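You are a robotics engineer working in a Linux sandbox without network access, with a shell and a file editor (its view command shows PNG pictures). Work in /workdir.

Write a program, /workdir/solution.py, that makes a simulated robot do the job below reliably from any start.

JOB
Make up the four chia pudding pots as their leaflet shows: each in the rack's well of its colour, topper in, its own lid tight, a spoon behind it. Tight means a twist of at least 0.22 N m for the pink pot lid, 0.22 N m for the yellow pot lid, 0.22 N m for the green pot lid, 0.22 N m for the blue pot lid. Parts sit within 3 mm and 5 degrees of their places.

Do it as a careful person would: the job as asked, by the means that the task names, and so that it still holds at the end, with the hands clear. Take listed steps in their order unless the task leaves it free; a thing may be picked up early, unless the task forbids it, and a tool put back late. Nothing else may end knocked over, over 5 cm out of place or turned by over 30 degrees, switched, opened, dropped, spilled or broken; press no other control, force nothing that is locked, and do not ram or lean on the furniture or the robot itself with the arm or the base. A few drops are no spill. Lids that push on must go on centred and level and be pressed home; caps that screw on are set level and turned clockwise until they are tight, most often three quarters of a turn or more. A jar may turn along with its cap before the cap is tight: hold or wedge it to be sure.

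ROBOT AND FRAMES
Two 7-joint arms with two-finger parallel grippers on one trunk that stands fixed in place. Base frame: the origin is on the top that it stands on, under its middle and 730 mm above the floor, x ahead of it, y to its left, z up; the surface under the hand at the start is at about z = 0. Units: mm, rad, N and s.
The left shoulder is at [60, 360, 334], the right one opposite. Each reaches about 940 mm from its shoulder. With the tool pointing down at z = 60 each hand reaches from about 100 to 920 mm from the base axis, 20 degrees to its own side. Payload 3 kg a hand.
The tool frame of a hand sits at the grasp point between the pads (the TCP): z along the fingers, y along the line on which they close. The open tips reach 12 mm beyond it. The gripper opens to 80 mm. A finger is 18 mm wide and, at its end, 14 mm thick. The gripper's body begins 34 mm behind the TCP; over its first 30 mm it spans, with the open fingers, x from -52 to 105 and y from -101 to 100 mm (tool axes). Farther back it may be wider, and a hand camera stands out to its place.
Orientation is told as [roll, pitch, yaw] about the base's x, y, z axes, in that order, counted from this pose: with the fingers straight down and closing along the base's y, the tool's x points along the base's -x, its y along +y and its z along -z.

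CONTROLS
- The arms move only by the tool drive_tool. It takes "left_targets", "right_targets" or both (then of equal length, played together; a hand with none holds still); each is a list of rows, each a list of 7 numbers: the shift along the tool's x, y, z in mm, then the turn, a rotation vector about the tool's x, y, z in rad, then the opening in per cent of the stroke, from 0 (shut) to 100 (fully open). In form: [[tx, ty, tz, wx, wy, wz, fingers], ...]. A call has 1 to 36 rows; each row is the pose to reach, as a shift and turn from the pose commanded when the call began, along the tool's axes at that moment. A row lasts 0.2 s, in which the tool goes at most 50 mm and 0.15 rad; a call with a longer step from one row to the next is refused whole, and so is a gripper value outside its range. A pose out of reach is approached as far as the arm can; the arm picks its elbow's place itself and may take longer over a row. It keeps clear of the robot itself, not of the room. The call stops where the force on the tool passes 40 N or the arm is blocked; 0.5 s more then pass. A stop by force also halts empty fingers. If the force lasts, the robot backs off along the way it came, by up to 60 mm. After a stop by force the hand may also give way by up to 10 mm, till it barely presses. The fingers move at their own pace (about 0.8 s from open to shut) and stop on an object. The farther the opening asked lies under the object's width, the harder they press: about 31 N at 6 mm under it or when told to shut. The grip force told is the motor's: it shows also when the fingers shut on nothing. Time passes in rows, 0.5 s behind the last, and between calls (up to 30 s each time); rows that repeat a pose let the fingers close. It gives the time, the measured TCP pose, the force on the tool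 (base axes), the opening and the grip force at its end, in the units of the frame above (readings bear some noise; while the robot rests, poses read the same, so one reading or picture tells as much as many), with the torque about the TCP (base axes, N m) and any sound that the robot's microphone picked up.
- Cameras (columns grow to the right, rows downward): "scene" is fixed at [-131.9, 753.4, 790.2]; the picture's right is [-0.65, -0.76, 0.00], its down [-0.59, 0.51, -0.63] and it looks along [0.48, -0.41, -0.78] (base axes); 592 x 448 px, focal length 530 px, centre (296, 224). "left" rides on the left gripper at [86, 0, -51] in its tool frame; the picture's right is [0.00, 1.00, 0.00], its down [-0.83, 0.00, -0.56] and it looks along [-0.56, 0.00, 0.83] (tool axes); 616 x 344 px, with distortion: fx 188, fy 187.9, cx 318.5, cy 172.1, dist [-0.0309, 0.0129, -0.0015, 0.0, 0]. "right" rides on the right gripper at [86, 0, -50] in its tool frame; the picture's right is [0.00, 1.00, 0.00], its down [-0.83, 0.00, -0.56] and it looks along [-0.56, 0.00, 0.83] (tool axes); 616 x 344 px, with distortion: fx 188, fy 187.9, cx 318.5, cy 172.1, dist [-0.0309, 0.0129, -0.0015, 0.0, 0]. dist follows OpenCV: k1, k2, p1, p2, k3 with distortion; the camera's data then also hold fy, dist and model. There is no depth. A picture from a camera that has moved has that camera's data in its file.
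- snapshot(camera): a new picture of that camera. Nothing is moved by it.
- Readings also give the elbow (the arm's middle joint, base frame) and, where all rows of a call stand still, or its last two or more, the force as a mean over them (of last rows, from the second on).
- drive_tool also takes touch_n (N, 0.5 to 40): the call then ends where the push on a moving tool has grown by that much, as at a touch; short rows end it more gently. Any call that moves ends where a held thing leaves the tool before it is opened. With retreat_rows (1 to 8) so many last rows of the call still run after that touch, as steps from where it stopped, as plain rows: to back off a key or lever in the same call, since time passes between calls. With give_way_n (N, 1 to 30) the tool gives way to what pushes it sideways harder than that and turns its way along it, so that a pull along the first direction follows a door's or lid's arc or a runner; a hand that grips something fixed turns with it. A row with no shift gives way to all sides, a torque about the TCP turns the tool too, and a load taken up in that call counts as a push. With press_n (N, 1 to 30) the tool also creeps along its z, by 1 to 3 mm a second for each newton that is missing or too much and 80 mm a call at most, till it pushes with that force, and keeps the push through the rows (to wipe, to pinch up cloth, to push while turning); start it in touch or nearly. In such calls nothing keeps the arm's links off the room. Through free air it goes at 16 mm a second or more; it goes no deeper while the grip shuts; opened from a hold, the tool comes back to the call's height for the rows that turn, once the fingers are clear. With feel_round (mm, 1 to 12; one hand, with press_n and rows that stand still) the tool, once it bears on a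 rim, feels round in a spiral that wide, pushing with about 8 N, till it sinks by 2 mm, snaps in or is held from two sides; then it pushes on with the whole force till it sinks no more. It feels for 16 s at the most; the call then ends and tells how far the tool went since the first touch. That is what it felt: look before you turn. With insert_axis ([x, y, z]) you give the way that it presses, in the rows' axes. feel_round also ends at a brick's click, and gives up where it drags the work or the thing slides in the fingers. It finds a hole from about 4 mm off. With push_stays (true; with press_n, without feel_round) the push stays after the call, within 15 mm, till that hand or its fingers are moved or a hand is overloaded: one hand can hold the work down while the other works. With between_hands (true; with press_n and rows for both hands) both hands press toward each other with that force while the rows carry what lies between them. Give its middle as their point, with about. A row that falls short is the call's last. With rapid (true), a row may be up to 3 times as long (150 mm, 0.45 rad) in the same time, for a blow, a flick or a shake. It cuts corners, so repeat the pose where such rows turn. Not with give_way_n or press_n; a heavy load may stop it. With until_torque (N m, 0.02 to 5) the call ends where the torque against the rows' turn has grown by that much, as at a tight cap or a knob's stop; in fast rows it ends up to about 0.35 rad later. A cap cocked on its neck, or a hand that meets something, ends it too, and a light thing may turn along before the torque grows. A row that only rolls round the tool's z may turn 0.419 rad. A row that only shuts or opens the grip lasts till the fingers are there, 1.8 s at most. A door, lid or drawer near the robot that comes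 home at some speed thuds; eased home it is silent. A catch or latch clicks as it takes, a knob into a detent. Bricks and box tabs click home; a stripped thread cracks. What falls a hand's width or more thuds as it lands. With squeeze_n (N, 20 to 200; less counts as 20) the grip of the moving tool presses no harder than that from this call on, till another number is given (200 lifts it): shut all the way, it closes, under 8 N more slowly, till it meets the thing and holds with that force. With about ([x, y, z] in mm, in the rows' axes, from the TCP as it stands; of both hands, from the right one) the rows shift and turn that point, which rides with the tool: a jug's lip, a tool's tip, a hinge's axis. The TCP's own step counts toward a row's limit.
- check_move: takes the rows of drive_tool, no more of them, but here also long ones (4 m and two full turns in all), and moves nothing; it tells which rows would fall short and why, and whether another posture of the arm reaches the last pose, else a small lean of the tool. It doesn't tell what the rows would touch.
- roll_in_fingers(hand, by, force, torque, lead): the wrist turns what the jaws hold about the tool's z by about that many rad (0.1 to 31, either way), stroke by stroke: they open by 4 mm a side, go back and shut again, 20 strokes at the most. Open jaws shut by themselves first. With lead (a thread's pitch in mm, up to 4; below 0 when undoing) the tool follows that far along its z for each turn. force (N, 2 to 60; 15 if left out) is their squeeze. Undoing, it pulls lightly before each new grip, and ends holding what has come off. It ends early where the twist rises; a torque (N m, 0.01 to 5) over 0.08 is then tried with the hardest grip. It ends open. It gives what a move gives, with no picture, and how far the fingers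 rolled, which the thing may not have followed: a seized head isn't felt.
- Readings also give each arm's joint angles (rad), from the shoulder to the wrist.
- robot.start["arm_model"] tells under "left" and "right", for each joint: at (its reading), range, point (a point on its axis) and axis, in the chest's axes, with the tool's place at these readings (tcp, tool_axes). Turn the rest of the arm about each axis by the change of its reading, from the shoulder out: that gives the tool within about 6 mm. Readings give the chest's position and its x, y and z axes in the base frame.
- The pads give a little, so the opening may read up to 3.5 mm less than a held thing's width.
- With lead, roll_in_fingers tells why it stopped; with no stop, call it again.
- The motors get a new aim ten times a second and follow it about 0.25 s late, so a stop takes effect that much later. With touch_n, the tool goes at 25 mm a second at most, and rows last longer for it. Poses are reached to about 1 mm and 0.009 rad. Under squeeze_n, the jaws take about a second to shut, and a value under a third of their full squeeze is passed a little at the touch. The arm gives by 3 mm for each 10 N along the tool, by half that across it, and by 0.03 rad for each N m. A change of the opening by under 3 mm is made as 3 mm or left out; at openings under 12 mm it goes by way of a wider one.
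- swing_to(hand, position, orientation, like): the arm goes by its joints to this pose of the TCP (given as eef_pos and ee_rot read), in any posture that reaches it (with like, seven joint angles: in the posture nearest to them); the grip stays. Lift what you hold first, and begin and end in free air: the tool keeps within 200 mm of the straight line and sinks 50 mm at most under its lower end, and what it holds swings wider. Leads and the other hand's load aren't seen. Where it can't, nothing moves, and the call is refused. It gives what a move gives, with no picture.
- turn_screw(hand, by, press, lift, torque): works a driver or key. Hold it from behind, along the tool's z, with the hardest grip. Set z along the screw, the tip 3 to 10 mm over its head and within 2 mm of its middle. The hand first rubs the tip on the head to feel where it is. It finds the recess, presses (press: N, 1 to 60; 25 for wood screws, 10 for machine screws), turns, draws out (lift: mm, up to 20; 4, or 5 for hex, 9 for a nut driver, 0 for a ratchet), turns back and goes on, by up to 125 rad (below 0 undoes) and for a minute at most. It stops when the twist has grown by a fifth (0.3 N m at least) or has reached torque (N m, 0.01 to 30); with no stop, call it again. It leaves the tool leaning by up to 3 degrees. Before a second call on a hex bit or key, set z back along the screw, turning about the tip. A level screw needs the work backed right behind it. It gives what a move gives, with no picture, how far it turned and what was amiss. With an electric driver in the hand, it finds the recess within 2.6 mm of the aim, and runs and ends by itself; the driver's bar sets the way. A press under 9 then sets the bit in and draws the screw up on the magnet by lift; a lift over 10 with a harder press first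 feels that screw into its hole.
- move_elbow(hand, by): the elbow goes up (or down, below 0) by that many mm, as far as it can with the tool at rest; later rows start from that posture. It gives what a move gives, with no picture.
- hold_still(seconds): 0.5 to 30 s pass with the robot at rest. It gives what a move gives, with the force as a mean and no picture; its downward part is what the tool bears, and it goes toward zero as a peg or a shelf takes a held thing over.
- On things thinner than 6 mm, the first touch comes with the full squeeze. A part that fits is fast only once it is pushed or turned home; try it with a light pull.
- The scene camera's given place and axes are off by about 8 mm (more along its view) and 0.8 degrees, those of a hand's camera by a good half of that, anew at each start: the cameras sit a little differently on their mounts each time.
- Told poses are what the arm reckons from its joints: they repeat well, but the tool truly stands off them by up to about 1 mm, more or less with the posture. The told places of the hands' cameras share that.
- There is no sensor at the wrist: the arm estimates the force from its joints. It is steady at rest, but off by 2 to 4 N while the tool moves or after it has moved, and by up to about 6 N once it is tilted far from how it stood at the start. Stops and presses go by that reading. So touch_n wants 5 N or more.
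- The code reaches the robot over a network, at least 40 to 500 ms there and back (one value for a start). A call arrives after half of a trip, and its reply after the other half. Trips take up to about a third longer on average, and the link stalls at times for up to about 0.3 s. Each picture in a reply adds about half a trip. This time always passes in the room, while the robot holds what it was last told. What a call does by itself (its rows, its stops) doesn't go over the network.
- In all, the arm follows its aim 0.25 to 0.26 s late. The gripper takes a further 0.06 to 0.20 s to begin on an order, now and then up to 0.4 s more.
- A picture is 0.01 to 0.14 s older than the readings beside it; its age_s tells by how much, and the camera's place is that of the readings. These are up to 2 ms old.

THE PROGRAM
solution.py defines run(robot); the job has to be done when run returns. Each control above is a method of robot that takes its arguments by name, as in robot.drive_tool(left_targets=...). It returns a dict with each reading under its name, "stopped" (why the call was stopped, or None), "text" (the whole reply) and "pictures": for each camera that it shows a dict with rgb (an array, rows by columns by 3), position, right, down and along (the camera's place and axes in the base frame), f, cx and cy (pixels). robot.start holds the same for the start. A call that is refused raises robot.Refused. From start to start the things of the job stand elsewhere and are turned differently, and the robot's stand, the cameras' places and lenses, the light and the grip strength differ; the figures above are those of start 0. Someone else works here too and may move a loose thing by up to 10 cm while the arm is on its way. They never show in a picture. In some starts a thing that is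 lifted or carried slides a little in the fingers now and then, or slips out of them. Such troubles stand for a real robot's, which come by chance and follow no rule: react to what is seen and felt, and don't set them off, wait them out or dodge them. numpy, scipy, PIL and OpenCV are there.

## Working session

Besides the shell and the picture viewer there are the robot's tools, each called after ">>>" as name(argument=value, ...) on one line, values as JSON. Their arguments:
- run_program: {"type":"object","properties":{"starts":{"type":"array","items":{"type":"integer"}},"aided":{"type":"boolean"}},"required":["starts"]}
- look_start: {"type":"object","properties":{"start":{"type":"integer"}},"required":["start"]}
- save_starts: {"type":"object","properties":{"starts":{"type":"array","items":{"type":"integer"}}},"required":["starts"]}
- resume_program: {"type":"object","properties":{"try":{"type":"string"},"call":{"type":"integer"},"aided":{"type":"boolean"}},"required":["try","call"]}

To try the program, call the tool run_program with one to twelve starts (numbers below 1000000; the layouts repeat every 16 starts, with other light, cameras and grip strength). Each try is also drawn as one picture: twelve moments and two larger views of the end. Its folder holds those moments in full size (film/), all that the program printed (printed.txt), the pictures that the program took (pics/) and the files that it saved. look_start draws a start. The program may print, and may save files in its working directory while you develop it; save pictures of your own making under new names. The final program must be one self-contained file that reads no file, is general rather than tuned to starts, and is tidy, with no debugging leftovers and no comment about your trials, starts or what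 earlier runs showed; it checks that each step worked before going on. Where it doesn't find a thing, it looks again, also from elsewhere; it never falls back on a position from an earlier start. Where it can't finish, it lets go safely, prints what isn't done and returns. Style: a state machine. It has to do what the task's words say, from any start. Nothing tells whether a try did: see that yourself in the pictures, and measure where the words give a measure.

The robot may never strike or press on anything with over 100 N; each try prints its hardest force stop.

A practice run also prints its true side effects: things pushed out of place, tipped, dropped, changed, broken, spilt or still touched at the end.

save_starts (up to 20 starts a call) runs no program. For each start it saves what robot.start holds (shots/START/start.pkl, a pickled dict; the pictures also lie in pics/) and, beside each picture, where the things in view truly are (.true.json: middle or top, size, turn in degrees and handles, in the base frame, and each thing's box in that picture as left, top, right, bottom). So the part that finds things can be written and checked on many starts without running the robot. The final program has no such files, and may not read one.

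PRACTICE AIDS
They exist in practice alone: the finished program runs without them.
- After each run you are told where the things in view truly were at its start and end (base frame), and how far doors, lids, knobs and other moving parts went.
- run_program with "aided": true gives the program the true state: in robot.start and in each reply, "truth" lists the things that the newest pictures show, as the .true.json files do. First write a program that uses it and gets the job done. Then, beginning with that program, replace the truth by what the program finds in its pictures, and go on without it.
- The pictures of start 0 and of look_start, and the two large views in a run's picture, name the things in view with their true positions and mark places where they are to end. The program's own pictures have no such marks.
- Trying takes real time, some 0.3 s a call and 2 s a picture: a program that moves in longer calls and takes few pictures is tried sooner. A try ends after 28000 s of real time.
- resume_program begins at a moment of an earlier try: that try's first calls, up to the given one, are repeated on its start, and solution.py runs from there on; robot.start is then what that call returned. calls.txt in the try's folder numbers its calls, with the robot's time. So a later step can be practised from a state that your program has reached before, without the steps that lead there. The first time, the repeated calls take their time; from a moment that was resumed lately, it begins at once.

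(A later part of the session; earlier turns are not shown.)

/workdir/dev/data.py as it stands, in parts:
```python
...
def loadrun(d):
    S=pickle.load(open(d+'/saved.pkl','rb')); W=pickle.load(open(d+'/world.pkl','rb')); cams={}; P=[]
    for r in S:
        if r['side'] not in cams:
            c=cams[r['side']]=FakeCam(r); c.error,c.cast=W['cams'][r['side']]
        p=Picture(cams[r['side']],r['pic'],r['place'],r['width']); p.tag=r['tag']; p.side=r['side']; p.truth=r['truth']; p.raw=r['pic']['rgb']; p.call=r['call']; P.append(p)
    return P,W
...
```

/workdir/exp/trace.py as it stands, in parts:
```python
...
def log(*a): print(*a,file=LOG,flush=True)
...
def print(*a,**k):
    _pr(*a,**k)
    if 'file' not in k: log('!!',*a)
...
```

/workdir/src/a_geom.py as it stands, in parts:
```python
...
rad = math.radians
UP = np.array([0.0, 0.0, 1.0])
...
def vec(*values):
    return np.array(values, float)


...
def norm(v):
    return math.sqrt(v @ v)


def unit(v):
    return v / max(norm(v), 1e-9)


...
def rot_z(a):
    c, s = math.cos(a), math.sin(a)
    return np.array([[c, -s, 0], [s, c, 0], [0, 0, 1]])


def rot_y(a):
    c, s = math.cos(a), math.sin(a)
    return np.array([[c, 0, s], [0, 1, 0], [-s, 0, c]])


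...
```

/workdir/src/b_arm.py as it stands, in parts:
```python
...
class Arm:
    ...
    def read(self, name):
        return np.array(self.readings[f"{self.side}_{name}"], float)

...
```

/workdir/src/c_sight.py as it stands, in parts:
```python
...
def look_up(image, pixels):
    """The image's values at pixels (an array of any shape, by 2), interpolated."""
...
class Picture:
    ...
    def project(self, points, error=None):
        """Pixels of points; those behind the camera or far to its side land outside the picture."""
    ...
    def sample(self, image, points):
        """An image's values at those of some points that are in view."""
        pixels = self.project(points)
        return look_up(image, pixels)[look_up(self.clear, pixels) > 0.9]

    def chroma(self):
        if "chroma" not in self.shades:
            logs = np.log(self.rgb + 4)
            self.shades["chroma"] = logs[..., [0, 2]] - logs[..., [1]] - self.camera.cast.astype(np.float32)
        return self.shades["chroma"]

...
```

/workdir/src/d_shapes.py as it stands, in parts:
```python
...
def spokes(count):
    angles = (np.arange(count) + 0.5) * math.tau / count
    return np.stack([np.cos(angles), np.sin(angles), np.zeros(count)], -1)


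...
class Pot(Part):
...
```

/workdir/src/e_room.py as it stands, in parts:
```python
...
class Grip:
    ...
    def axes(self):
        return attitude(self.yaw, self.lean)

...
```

View /workdir/v/a.png

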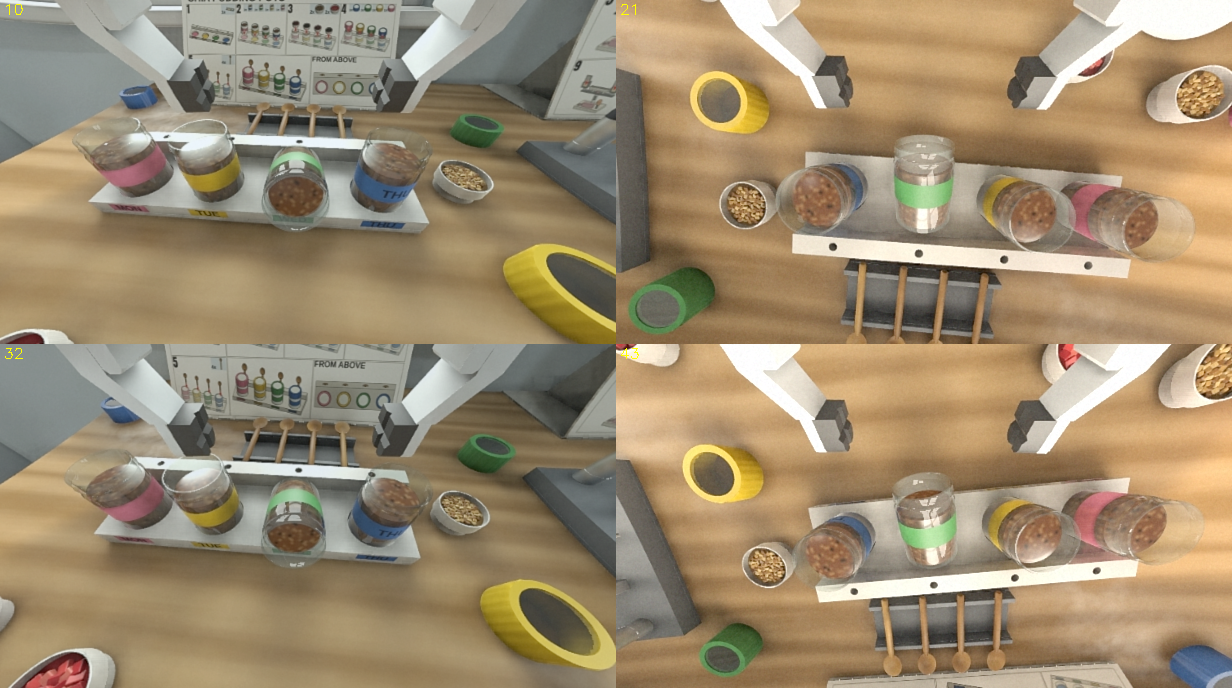

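```bash
cd /workdir; cat > dev/t_ends.py <<'E'
exec(open('/workdir/dev/data.py').read())
def test(d,idx,mid,tilt,bear,kind):
    P,W=loadrun(d); p=Pot('p',kind); axes=rot_z(rad(bear))@rot_y(rad(tilt)); mid=vec(*mid); out=[]
    for i in idx:
        if i>=len(P): continue
        q=P[i]
        if norm(q.eye-mid)>400 or look_up(q.clear,q.project(mid[None]))[0]<.9: continue
        c=unit(q.eye-mid)@axes[:,2]; r=[]
        ch=q.chroma(); feats=[ch[...,0], np.log(q.rgb[...,1]+4), ch[...,1]]
        for f in feats:
            v=[q.sample(f,mid+np.vstack([rr*spokes(8)+s*z*UP for z in (24,28,32) for rr in (8,16)])@axes.T) for s in (-1,1)]
            r.append(np.median(v[0])-np.median(v[1]))
        out.append((c,*r))
    out=np.array(sorted(out,key=lambda o:o[0])); np.set_printoptions(precision=2,suppress=True,linewidth=200); print(d,kind); print(out[::max(1,len(out)//14)].T)
test('runs/059_start1057',range(0,90),(303.3,103.4,44),69,-175,'green')
test('runs/056_start1004',range(19,35),(192.5,-93.5,27),90,13,'pink')
test('runs/056_start1004',range(19,35),(213,17.7,27),90,-49,'blue')
test('runs/056_start1004',range(19,35),(116,46,27),90,-51,'green')
test('runs/056_start1003',range(19,35),(116,23,27),90,101,'blue')
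E
python3 dev/t_ends.py
```

```text
runs/059_start1057 green
[[ 0.05  0.05  0.05  0.05  0.11  0.11  0.22  0.22  0.24  0.24  0.26  0.49  0.54  0.54  0.54  0.55  0.59  0.81  0.82]
 [ 0.19  0.19  0.19  0.19  0.19  0.19  0.12  0.1   0.09  0.08  0.11 -0.25 -0.38 -0.38 -0.38 -0.39 -0.42 -0.44 -0.42]
 [-0.25 -0.25 -0.24 -0.24 -0.23 -0.23 -0.04 -0.03  0.07  0.13 -0.05  0.27  0.53  0.54  0.53  0.51  0.68  1.25  1.14]
 [-0.06 -0.06 -0.06 -0.06 -0.09 -0.08 -0.01 -0.02 -0.02 -0.01 -0.05 -0.23 -0.19 -0.2  -0.19 -0.19 -0.19  0.33  0.26]]
runs/056_start1004 pink
[[-0.25  0.14  0.34  0.48]
 [ 0.17  0.21  0.15  0.2 ]
 [-0.53 -0.36 -0.24 -0.11]
 [-0.07 -0.05  0.04  0.15]]
runs/056_start1004 blue
[[-0.25 -0.24 -0.02 -0.    0.06  0.24]
 [ 0.09  0.1   0.19  0.22  0.17  0.21]
 [-0.35 -0.32 -0.3  -0.34 -0.35 -0.29]
 [-0.04 -0.06 -0.09 -0.12 -0.06 -0.11]]
runs/056_start1004 green
[[ 0.08  0.11  0.25  0.3   0.32  0.45]
 [-0.18 -0.2  -0.14   nan -0.12 -0.62]
 [-0.02  0.19  0.15   nan  0.14  0.43]
 [ 0.07  0.08  0.03   nan -0.   -0.2 ]]
runs/056_start1003 blue
[[ 0.14  0.23]
 [ 0.05  0.24]
 [ 0.25 -0.22]
 [ 0.03 -0.11]]
numpy/_core/fromnumeric.py:3860: RuntimeWarning: Mean of empty slice.
  return _methods._mean(a, axis=axis, dtype=dtype,
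numpy/_core/_methods.py:144: RuntimeWarning: invalid value encountered in divide
  ret = ret.dtype.type(ret / rcount)
```

```bash
cd /workdir && wc -l src/*.py && ls runs | tail -20 && cat build.sh res.sh
```

```text
    94 src/a_geom.py
   231 src/b_arm.py
   273 src/c_sight.py
   424 src/d_shapes.py
   411 src/e_room.py
   779 src/f_job.py
  2212 total
054_start1055
054_start1056
054_start1057
054_start1058
054_start1059
054_start1060
054_start1061
054_start1062
054_start1063
054_start1064
055_start1056
056_start1001
056_start1002
056_start1003
056_start1004
057_start1005
057_start1006
057_start1007
058_start1063
059_start1057
#!/bin/bash
# build.sh [experiment files]
cd /workdir; cat src/*.py "$@" > solution.py; python3 -c "import ast;ast.parse(open('/workdir/solution.py').read())"
#!/bin/bash
# res.sh rundir call [experiment files]
cd /workdir; python3 -c "
import pickle; S=pickle.load(open('$1/states.pkl','rb')); open('exp/blob.py','w').write('BLOBCALL=$2\nBLOB=%r\n'%S[$2])"; shift; shift; ./build.sh exp/trace.py exp/blob.py "$@"
```

```bash
cd /workdir && cat src/a_geom.py src/b_arm.py
```

```text
"""Make up four chia pudding pots: pots into the rack, toppers in, lids tight, spoons behind.

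Units are mm, rad and N, in the robot's base frame. A hand's orientation is given as a yaw about
the vertical and a lean about its closing axis (above 0 the fingers point to the camera's side).
"""
import copy
import math
from dataclasses import dataclass, replace
from enum import Enum, auto
from functools import lru_cache
from itertools import islice, product

import cv2
import numpy as np
from scipy import ndimage
from scipy.spatial import Delaunay
from scipy.spatial.transform import Rotation

rad = math.radians
UP = np.array([0.0, 0.0, 1.0])
FINGERS_DOWN = np.diag([-1.0, 1.0, -1.0])


class Trouble(Exception):
    """A step did not work; the text says how."""


# ---------------------------------------------------------------------------------------------
# Geometry
# ---------------------------------------------------------------------------------------------

def vec(*values):
    return np.array(values, float)


def at_height(point, z):
    return vec(point[0], point[1], z)


def norm(v):
    return math.sqrt(v @ v)


def unit(v):
    return v / max(norm(v), 1e-9)


def wrap(angle):
    return (angle + math.pi) % math.tau - math.pi


def ramp(value, middle, width):
    return np.clip((value - middle) / width + 0.5, 0, 1)


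def heading(angle):
    return vec(math.cos(angle), math.sin(angle), 0.0)


def rot_z(a):
    c, s = math.cos(a), math.sin(a)
    return np.array([[c, -s, 0], [s, c, 0], [0, 0, 1]])


def rot_y(a):
    c, s = math.cos(a), math.sin(a)
    return np.array([[c, 0, s], [0, 1, 0], [-s, 0, c]])


def rot_vec(w):
    return Rotation.from_rotvec(w).as_matrix()


def turn_between(a, b):
    """The rotation vector, in the axes of a, that turns orientation a into b."""
    return Rotation.from_matrix(a.T @ b).as_rotvec()


def attitude(yaw, lean=0.0):
    return rot_z(yaw) @ rot_y(lean) @ FINGERS_DOWN


def yaw_of(axes, axis=0):
    return math.atan2(axes[1, axis], axes[0, axis])


def tilt_of(axes):
    return math.acos(max(-1, min(axes[2, 2], 1)))


def yaw_and_lean(axes):
    yaw = math.atan2(-axes[0, 1], axes[1, 1])
    return yaw, math.atan2(-axes[:, 2] @ heading(yaw), -axes[2, 2])


# ---------------------------------------------------------------------------------------------
# Arms
# ---------------------------------------------------------------------------------------------

UPPER_ARM, FOREARM, FOREARM_BEND = 326.6, 392.8, 0.2116
WRIST_TO_TCP, WRIST_OFFSET = 207.0, 88.0
WRIST_NEAREST, WRIST_FARTHEST, ELBOW_ROOM, MOST_INTRUSION = 209.0, 705.0, 340.0, 140.0
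ROLL_RANGE = (-3.45, 1.9)
HOME_BEARING, HOME_JOINTS = rad(60), [-1.05, -0.8, 0.0, 2.6, 0.0, 1.35, 0.0]
ROW_SHIFT, ROW_TURN, ROWS_PER_CALL = 40.0, 0.13, 36
FULL_OPENING, TOUCH, STIFFNESS = 80.0, 7.0, 2.6

# A finger in two parts, as corners (outward from the pad's face, along the tool's z).
FINGER_PARTS = (((0, 13), (15, 13), (0, -10), (15, -10)), ((3, -8), (16, -6), (28, -21), (28, -37), (12, -37)))


def straight(start, end, shift=ROW_SHIFT):
    """The poses, a row apart, that lead from one (point, axes) pose to another."""
    (p0, a0), (p1, a1) = start, end
    w = turn_between(a0, a1)
    n = max(1, math.ceil(norm(p1 - p0) / shift), math.ceil(norm(w) / ROW_TURN))
    return [(p0 + (p1 - p0) * k / n, a0 @ rot_vec(w * k / n)) for k in range(1, n + 1)]


class Arm:
    """One arm: its last readings, what it can reach, and its moves."""

    def __init__(self, robot, side):
        self.robot, self.side = robot, side
        self.readings = robot.start
        self.shoulder = vec(*robot.start["chest position"]) + robot.start["arm_model"][side]["point"][0]
        self.outward = 1 if side == "left" else -1
        self.home = at_height(self.shoulder + 320 * heading(self.outward * HOME_BEARING), 400)
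        self.opening = self.width
        self.camera = Camera(self)

    def read(self, name):
        return np.array(self.readings[f"{self.side}_{name}"], float)

    @property
    def place(self):
        return self.read("eef_pos")

    @property
    def axes(self):
        return Rotation.from_euler("xyz", self.read("ee_rot")).as_matrix() @ FINGERS_DOWN

    @property
    def pose(self):
        return self.place, self.axes

    @property
    def width(self):
        return float(self.read("grip_width"))

    @property
    def force(self):
        return self.read("ft_force")

    def bearing(self, point):
        return math.atan2(point[1] - self.shoulder[1], point[0] - self.shoulder[0])

    def radius(self, point):
        return norm(point[:2] - self.shoulder[:2])

    def swivel(self, point, yaw):
        """The yaw relative to the arm's bearing, on the turn that the last joint can make."""
        middle = self.outward * sum(ROLL_RANGE) / 2
        return middle + wrap(yaw - self.bearing(point) - middle)

    def margin(self, point, axes):
        """How far inside the reach a pose lies with the elbow up, in mm; below 0 it is outside."""
        along = axes[:, 2]
        flange = point - WRIST_TO_TCP * along - self.shoulder
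        forearm = unit(at_height(flange, 0))
        forward = along[2] * forearm - (along @ forearm) * UP
        for _ in range(4):
            offset = unit(forearm - (forearm @ along) * along)
            offset *= math.copysign(1, -offset @ forward)
            wrist = flange - WRIST_OFFSET * offset
            span = norm(wrist)
            cosine = (FOREARM ** 2 + span ** 2 - UPPER_ARM ** 2) / (2 * FOREARM * span)
            dip = math.acos(max(-1, min(cosine, 1))) - FOREARM_BEND - math.asin(wrist[2] / span)
            forearm = math.cos(dip) * unit(at_height(wrist, 0)) - math.sin(dip) * UP
        roll = self.outward * math.atan2(-offset @ axes[:, 1], -offset @ axes[:, 0])
        middle, half = sum(ROLL_RANGE) / 2, (ROLL_RANGE[1] - ROLL_RANGE[0]) / 2
        bend = math.atan2(forearm @ offset, forearm @ along)
        return min(span - WRIST_NEAREST, WRIST_FARTHEST - span, MOST_INTRUSION - self.intrusion(point, axes),
                   100 * (half - abs(wrap(roll - middle))), 100 * (bend + 0.4), 100 * (2.95 - bend))

    def intrusion(self, point, axes):
        """How far the wrist is inside the room that is best left to the other arm's shoulder."""
        wrist = point - WRIST_TO_TCP * axes[:, 2]
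        return max(0.0, ELBOW_ROOM - norm((wrist - self.shoulder * (1, -1, 1))[:2]))

    def within_reach(self, point, axes):
        """The point, moved along its radius toward the middle of the reach as far as needed."""
        step = heading(self.bearing(point)) * math.copysign(6, 500 - self.radius(point))
        tries = [point + k * step for k in range(40)]
        return next((moved for moved in tries if self.margin(moved, axes) > 4), point)

    def arc(self, start, point, yaw, lean, height, lane):
        """Poses that lead from a pose up to a height, round the shoulder, and down to a point.

        With a lane the hand goes to that x first, and keeps to it while it crosses and turns.
        """
        place, (yaw0, lean0) = start[0], yaw_and_lean(start[1])
        swivel0 = self.swivel(place, yaw0)
        if norm(place - self.place) < 1:
            roll = self.outward * self.read("joint angles")[6]
            swivel0 = roll + wrap(swivel0 - roll)
        first = vec(self.bearing(place), self.radius(place), max(height, place[2]), swivel0, lean0)
        last = vec(self.bearing(point), self.radius(point), max(height, point[2]), self.swivel(point, yaw), lean)
        level = []
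        for share in np.linspace(0, 1, 41):
            bearing, radius, z, swivel, tilt = first + (last - first) * (ramp(share, 0.5, 0.6) if lane else share)
            axes = attitude(bearing + swivel, tilt)
            passed = at_height(self.shoulder + radius * heading(bearing), z)
            if lane:
                passed[0] += (lane - passed[0]) * min(1.0, 5 * share, 5 * (1 - share))
            level.append((self.within_reach(passed, axes), axes))
        across = level[:1]
        for pose, following in zip(level[1:], level[2:] + [None]):
            if following is None or len(straight(across[-1], following)) > 1:
                across += straight(across[-1], pose)
        return straight(start, level[0]), across[1:], straight(level[-1], (point, attitude(yaw, lean)))

    def rows(self, poses):
        """Poses as rows, whose turns run on smoothly beyond half a turn."""
        place, axes = self.pose
        percent = float(np.clip(100 * self.opening / FULL_OPENING, 0, 100))
        rows, last = [], np.zeros(3)
        for point, turned in poses:
            turn = turn_between(axes, turned)
            last = min((turn + k * math.tau * unit(turn) for k in (0, -1, 1)), key=lambda w: norm(w - last))
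            rows.append([*map(float, axes.T @ (point - place)), *map(float, last), percent])
        return {f"{self.side}_targets": rows}

    def can_follow(self, before, way, after):
        some = way[::-math.ceil(len(way) / (ROWS_PER_CALL - len(before) - len(after)))][::-1]
        return "fall short" not in self.robot.check_move(**self.rows([*before, *some, *after]))["text"]

    def send(self, poses, **options):
        self.readings = self.robot.drive_tool(**self.rows(poses), **options)
        return self.readings["stopped"]

    def follow(self, poses, **options):
        """Go through (point, axes) poses. Gives the reason if the arm was stopped on the way."""
        left = poses[:1] + [row for pair in zip(poses, poses[1:]) for row in straight(*pair)] + poses[-1:]
        while left:
            rows = straight(self.pose, left[0]) + left[1:]
            rows, left = rows[:ROWS_PER_CALL], rows[ROWS_PER_CALL:]
            stopped = self.send(rows, **options)
            if not stopped and not self.is_at(*rows[-1], 6, 0.08):
                stopped = self.send(straight(self.pose, rows[-1]) + rows[-1:], **options)
            if stopped:
                return stopped
            if not self.is_at(*rows[-1], 6, 0.08):
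                raise Trouble(f"the {self.side} arm cannot go on")
        return None

    def is_at(self, point, axes, shift, turn):
        return norm((self.place - point) * (1, 1, 0.5)) < shift and norm(turn_between(self.axes, axes)) < turn

    def move(self, poses):
        stopped = self.follow(poses)
        if stopped:
            raise Trouble(f"the {self.side} arm was stopped on its way ({stopped})")

    def move_to(self, point, axes=None):
        self.move([(point, self.axes if axes is None else axes)])

    def settle_at(self, point, axes, shift=0.5):
        for _ in range(3):
            if not self.is_at(point, axes, shift, 0.016 * shift):
                self.move_to(point, axes)

    def feel_to(self, point, axes, touch=TOUCH):
        """Go gently toward a point. Tells whether something was met on the way."""
        return bool(self.follow(straight(self.pose, (point, axes), 4.5), touch_n=touch))

    def is_barred(self, point, axes, touch=TOUCH):
        """Feel toward a point. Tells whether something is in the way: one touch may be the joints' friction."""
        for _ in range(3):
            last = self.place
            if not self.feel_to(point, axes, touch) or norm(self.place - point) < 2.5:
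                return False
        return norm(self.place - last) < 2 or self.feel_to(point, axes, touch)

    def stay(self, rows, **options):
        return self.send([self.pose] * rows, **options)

    def pressing(self, push):
        """The options of a call in which the tool presses straight down."""
        return {"press_n": push, "insert_axis": [float(value) for value in self.axes.T @ -UP]}

    def ease_off(self):
        """Take back the way by which the arm has given under a downward push."""
        if self.force[2] > 4:
            self.send([(self.place + (self.force[2] - 2) / STIFFNESS * UP, self.axes)] * 2)

    def spin(self, angle, **options):
        """Turn about the vertical through the TCP. Gives the reason if the turn was stopped."""
        place, axes = self.pose
        count = math.ceil(abs(angle) / ROW_TURN)
        return self.send([(place, rot_z(angle * k / count) @ axes) for k in range(1, count + 1)], **options)

    def travel(self, way):
        """Follow a route, and bring the elbow back up if it has wandered to the side."""
        self.move(way)
        if abs(self.read("joint angles")[2]) > 0.3:
            self.readings = self.robot.move_elbow(hand=self.side, by=300)

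    def swing_home(self):
        """Rise and go by the joints to the parking place, into a posture with the elbow up."""
        self.move_to(self.within_reach(at_height(self.place, max(self.place[2], 300)), self.axes))
        self.readings = self.robot.swing_to(hand=self.side, position=self.home.tolist(), like=HOME_JOINTS,
                                            orientation=[0.0, 0.0, self.bearing(self.home)])

    def set_opening(self, opening):
        self.opening = opening
        self.stay(2)

    def close_on(self, width, name):
        self.set_opening(0)
        if abs(self.width - width) > 3:
            raise Trouble(f"the fingers closed to {self.width:.0f} mm instead of on the {name}")
```

```bash
cd /workdir && cat src/c_sight.py
```

```text
# ---------------------------------------------------------------------------------------------
# Pictures
# ---------------------------------------------------------------------------------------------

# Hue ranges (degrees) and least strengths of the colours, in the plane of log(R/G) and log(B/G).
HUES = {"pink": (9, 50, 0.22), "yellow": (-100, -71, 0.55), "green": (-170, -110, 0.25),
        "blue": (105, 160, 0.25), "red": (-14, 9, 0.45), "brown": (-70, -30, 0.17), "rose": (-3, 50, 0.22)}
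# Where the wells' floors lie in that plane. Unlike the rack's white, they do not wash out in bright light.
WELL_CHROMA = {"pink": (0.57, 0.22), "green": (-0.55, -0.49), "blue": (-0.43, 0.49)}


def look_up(image, pixels):
    """The image's values at pixels (an array of any shape, by 2), interpolated."""
    flat = pixels.reshape(-1, 2).astype(np.float32)
    padded = np.zeros((len(flat) // 512 + 1, 512, 2), np.float32)
    padded.reshape(-1, 2)[:len(flat)] = flat
    values = cv2.remap(image, padded, None, cv2.INTER_LINEAR, borderMode=cv2.BORDER_REPLICATE)
    return values.reshape(-1, *image.shape[2:])[:len(flat)].reshape(pixels.shape[:-1] + image.shape[2:])


def told_pose(data):
    return vec(*data["position"]), np.array([data["right"], data["down"], data["along"]], float).T


class Camera:
    """A hand's camera: its told seat on the tool, the error of that seat, and its colour cast."""

    def __init__(self, arm):
        self.arm = arm
        place, axes = told_pose(arm.robot.start["pictures"][arm.side])
        self.seat = arm.axes.T @ (place - arm.place), arm.axes.T @ axes
        self.error = np.zeros(6)
        self.cast = np.zeros(2)

    def snap(self):
        arm = self.arm
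        return Picture(self, arm.robot.snapshot(camera=arm.side)["pictures"][arm.side], arm.place, arm.width)


class Picture:
    def __init__(self, camera, data, tool_place, opening):
        self.camera, self.tool_place, self.opening = camera, tool_place, opening
        _, self.told_axes = told_pose(data)
        self.tool_axes = self.told_axes @ camera.seat[1].T
        self.told_place = tool_place + self.tool_axes @ camera.seat[0]
        self.focal = vec(data["f"], data.get("fy", data["f"]))
        self.centre = vec(data["cx"], data["cy"])
        self.distortion = vec(*data.get("dist", np.zeros(5)))
        self.rgb = cv2.GaussianBlur(np.asarray(data["rgb"], np.float32), (0, 0), 0.6)
        self.renew()

    @property
    def eye(self):
        return self.told_place + self.told_axes @ self.camera.error[:3]

    def project(self, points, error=None):
        """Pixels of points; those behind the camera or far to its side land outside the picture."""
        error = self.camera.error if error is None else error
        local = (points - self.told_place - self.told_axes @ error[:3]) @ (self.told_axes @ rot_vec(error[3:]))
        depth = np.maximum(local[..., 2], np.hypot(local[..., 0], local[..., 1]) / 2.6 + 1e-6)
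        x, y = local[..., 0] / depth, local[..., 1] / depth
        k1, k2, p1, p2, k3 = self.distortion
        r2 = x * x + y * y
        gain = 1 + r2 * (k1 + r2 * (k2 + r2 * k3))
        return self.centre + self.focal * np.stack([x * gain + 2 * p1 * x * y + p2 * (r2 + 2 * x * x),
                                                    y * gain + p1 * (r2 + 2 * y * y) + 2 * p2 * x * y], -1)

    def hide(self, points):
        """Leave out of account the part of the picture that a convex body covers."""
        hull = cv2.convexHull(self.project(points).round().astype(np.int32))
        cv2.fillConvexPoly(self.clear, hull, 0)
        cv2.polylines(self.clear, [hull], True, 0, 5 if self.camera.error.any() else 25)

    def renew(self):
        """Begin afresh with the camera as it is now known, leaving out only the hand."""
        self.shades = {}
        self.clear = np.zeros(self.rgb.shape[:2], np.float32)
        self.clear[3:-24, 3:-3] = 1
        for side in (-1, 1):
            for joint in FINGER_PARTS:
                corners = np.array([(x, side * (self.opening / 2 + y), z) for x in (-12, 12) for y, z in joint])
                self.hide(self.tool_place + corners @ self.tool_axes.T)

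    def sample(self, image, points):
        """An image's values at those of some points that are in view."""
        pixels = self.project(points)
        return look_up(image, pixels)[look_up(self.clear, pixels) > 0.9]

    def chroma(self):
        if "chroma" not in self.shades:
            logs = np.log(self.rgb + 4)
            self.shades["chroma"] = logs[..., [0, 2]] - logs[..., [1]] - self.camera.cast.astype(np.float32)
        return self.shades["chroma"]

    def shade(self, name):
        """A map, from 0 to 1, of how well each pixel shows a colour."""
        if name not in self.shades:
            red, blue = np.moveaxis(self.chroma(), -1, 0)
            strength = np.hypot(red, blue)
            if name == "grey":
                shade = 1 - ramp(strength, 0.2, 0.2)
            elif name == "slate":
                shade = ramp(blue - red, -0.05, 0.4) * ramp(-strength, -0.45, 0.2)
            elif name == "light":
                shade = np.log(self.rgb.min(-1) + 4) / math.log(260)
            else:
                low, high, least = HUES[name]
                hue = np.degrees(np.arctan2(blue, red))
                shade = ramp(hue, low, 6) * ramp(-hue, -high, 6) * ramp(strength, least, 0.12)
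            self.shades[name] = shade.astype(np.float32)
        return self.shades[name]

    def edges_near(self, pixels, normals, cue, reach):
        """Along each normal, the way to the edge at which the cue ends, and whether there is one."""
        step, side = 0.5, 4
        ways = np.arange(-reach - step * side, reach + step * (side + 0.5), step)
        probes = pixels[:, None] + normals[:, None] * ways[None, :, None]
        colours = look_up(self.rgb, probes)
        inner, here, outer = slice(None, -2 * side), slice(side, -side), slice(2 * side, None)
        if cue == "white":
            level = colours.min(-1)
            slope = np.maximum(-np.gradient(level, step, axis=1), 0)[:, here]
            gate = ramp(slope / (level.max(1, keepdims=True) + 10), 0.04, 0.04)
            gate *= look_up(self.shade("grey"), probes)[:, 2:-2 * side + 2] * 0.7 + 0.3
        elif cue == "ridge":
            level = colours.min(-1)
            slope = np.maximum(level[:, here] - (level[:, inner] + level[:, outer]) / 2, 0)
            gate = ramp((level[:, here] - np.maximum(level[:, inner], level[:, outer])) / (level[:, here] + 10), 0.02, 0.08)
            gate *= look_up(self.shade("grey"), probes)[:, here] * 0.7 + 0.3
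        else:
            slope = np.linalg.norm(np.gradient(colours, step, axis=1), axis=-1)[:, here]
            if cue == "any":
                gate = ramp(slope / (colours.max((1, 2))[:, None] + 10), 0.05, 0.05)
            else:
                shade = look_up(self.shade(cue), probes)
                gate = np.maximum(shade[:, inner] - shade[:, outer], 0)
        peaks = np.zeros_like(slope)
        peaks[:, 1:-1] = (slope[:, 1:-1] >= slope[:, :-2]) & (slope[:, 1:-1] > slope[:, 2:])
        merit = peaks * gate * np.sqrt(slope) * (1 - 0.5 * (ways[here] / reach) ** 2)
        rows, best = np.arange(len(pixels)), np.clip(merit.argmax(1), 1, merit.shape[1] - 2)
        before, top, after = slope[rows, best - 1], slope[rows, best], slope[rows, best + 1]
        fine = np.clip((after - before) / (2 * (2 * top - before - after) + 1e-6), -0.5, 0.5)
        return ways[here][best] + step * fine, (merit[rows, best] > 0) & (gate[rows, best] > 0.25)


# ---------------------------------------------------------------------------------------------
# Fitting shapes to pictures
# ---------------------------------------------------------------------------------------------

@dataclass
class Edge:
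    """Points of an outline, the way it runs, the side on which its cue is seen, and that cue."""
    points: np.ndarray
    along: np.ndarray
    inward: np.ndarray
    cue: str

    def where(self, keep):
        return Edge(self.points[keep], self.along[keep], self.inward[keep], self.cue)

    def moved(self, shift, axes=np.eye(3)):
        return Edge(self.points @ axes.T + shift, self.along @ axes.T, self.inward @ axes.T, self.cue)


@dataclass
class Fit:
    place: np.ndarray
    axes: np.ndarray
    count: int
    sought: int
    camera_error: np.ndarray

    @property
    def support(self):
        return self.count / max(self.sought, 1)

    def holds(self, support, count=20):
        return self.support >= support and self.count >= count

    @property
    def merit(self):
        return self.support * self.count ** 0.25

    @property
    def tilt(self):
        return tilt_of(self.axes)


def trace(outline, picture, place, axes, error, reach):
    """Find a shape's outline near where it is expected: points, pixels found, normals, number sought."""
    points, found, normals, sought = [np.zeros((0, 3))], [np.zeros((0, 2))], [np.zeros((0, 2))], 0
    for edge in outline(axes.T @ (picture.eye - place)):
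        pixels, ahead, inside = (picture.project(place + (edge.points + shift) @ axes.T, error)
                                 for shift in (0, 0.2 * edge.along, 0.2 * edge.inward))
        normal = (ahead - pixels)[:, ::-1] * (1, -1)
        normal /= np.linalg.norm(normal, axis=1, keepdims=True) + 1e-9
        normal *= np.where((normal * (inside - pixels)).sum(1, keepdims=True) > 0, -1, 1)
        seen = look_up(picture.clear, pixels) > 0.5
        if seen.any():
            way, good = picture.edges_near(pixels[seen], normal[seen], edge.cue, reach)
            points.append(edge.points[seen][good])
            found.append((pixels[seen] + way[:, None] * normal[seen])[good])
            normals.append(normal[seen][good])
            sought += seen.sum()
    return np.vstack(points), np.vstack(found), np.vstack(normals), sought


def fit_shape(outline, pictures, place, axes, spread, reaches=(6, 4, 2.5, 2), frame=np.eye(3), calibrate=False):
    """Fit a shape's pose, and on request the camera's error, to the edges in some pictures.

    spread tells how far the shape may be from the guess: along the frame's x, y and z, then in its
    turns about these.
    """
    sigmas = np.concatenate([spread, vec(6, 6, 6, 0.012, 0.012, 0.012) * calibrate])
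    free = np.flatnonzero(sigmas)

    def state(values, picture):
        change = values * sigmas
        return place + frame @ change[:3], rot_vec(frame @ change[3:6]) @ axes, picture.camera.error + change[6:]

    def misses(values):
        parts = []
        for picture, (points, found, normals, _) in zip(pictures, traces):
            at, turned, error = state(values, picture)
            parts.append(((picture.project(at + points @ turned.T, error) - found) * normals).sum(1))
        return np.concatenate(parts)

    values = np.zeros(12)
    for reach in reaches:
        traces = [trace(outline, picture, *state(values, picture), reach) for picture in pictures]
        for scale in (reach / 3, reach / 4, reach / 5):
            miss = misses(values)
            slopes = np.array([(misses(values + 1e-3 * np.eye(12)[k]) - miss) / 1e-3 for k in free])
            weighted = slopes / (1 + (miss / scale) ** 2)
            values[free] -= np.linalg.solve(weighted @ slopes.T + np.eye(len(free)), weighted @ miss + values[free])
    close = int((np.abs(misses(values)) < 0.8).sum())
    at, turned, error = state(values, pictures[-1])
    return Fit(at, turned, close, sum(sought for *_, sought in traces), error)


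def search(shape, pictures, centre, half_size, z=0.0, count=4):
    """The poses, best first, in which a shape's template matches the pictures seen as plans."""
    cell, band, rim = 2.0, 5.0, 190.0 if len(shape.turns) > 1 else 40.0
    xs, ys = (np.arange(-half - rim, half + rim + 1, cell) + middle for half, middle in zip(half_size, centre))
    ground = np.stack([*np.meshgrid(xs, ys, indexing="ij"), np.full((len(xs), len(ys)), z)], -1)
    around = np.stack(np.meshgrid(*[np.arange(-rim, rim + 1, cell)] * 2, indexing="ij"), -1)
    plans, scores = {}, []
    for turn in shape.turns:
        score = 0
        for cue, height, outside in shape.template(*np.moveaxis(around @ rot_z(turn)[:2, :2], -1, 0)):
            if (cue, height) not in plans:
                plans[cue, height] = mean_plan(pictures, cue, ground + height * UP)
            inner, outer = (outside < 0) & (outside > -band), (outside >= 0) & (outside < band)
            score += cv2.filter2D(plans[cue, height], -1, inner / inner.sum() - outer / outer.sum())
        scores.append(score)
    skip = int(rim / cell)
    scores, ground = np.array(scores)[:, skip:-skip, skip:-skip], ground[skip:-skip, skip:-skip]
    best = scores.max(0)
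    peaks = np.argwhere((best == ndimage.maximum_filter(best, 15)) & (best > 0.01))
    peaks = sorted(map(tuple, peaks), key=lambda peak: -best[peak])[:count]
    return [(ground[i, j], rot_z(shape.turns[scores[:, i, j].argmax()])) for i, j in peaks]


def mean_plan(pictures, cue, points):
    """A cue's mean at level points over the pictures that show them, the nearer counting more."""
    total = weights = 0
    for picture in pictures:
        pixels = picture.project(points)
        weight = look_up(picture.clear, pixels) * (300 / np.linalg.norm(points - picture.eye, axis=-1)) ** 2
        total, weights = total + weight * look_up(picture.shade(cue), pixels), weights + weight
    return (total / (weights + 1e-6)).astype(np.float32)
```

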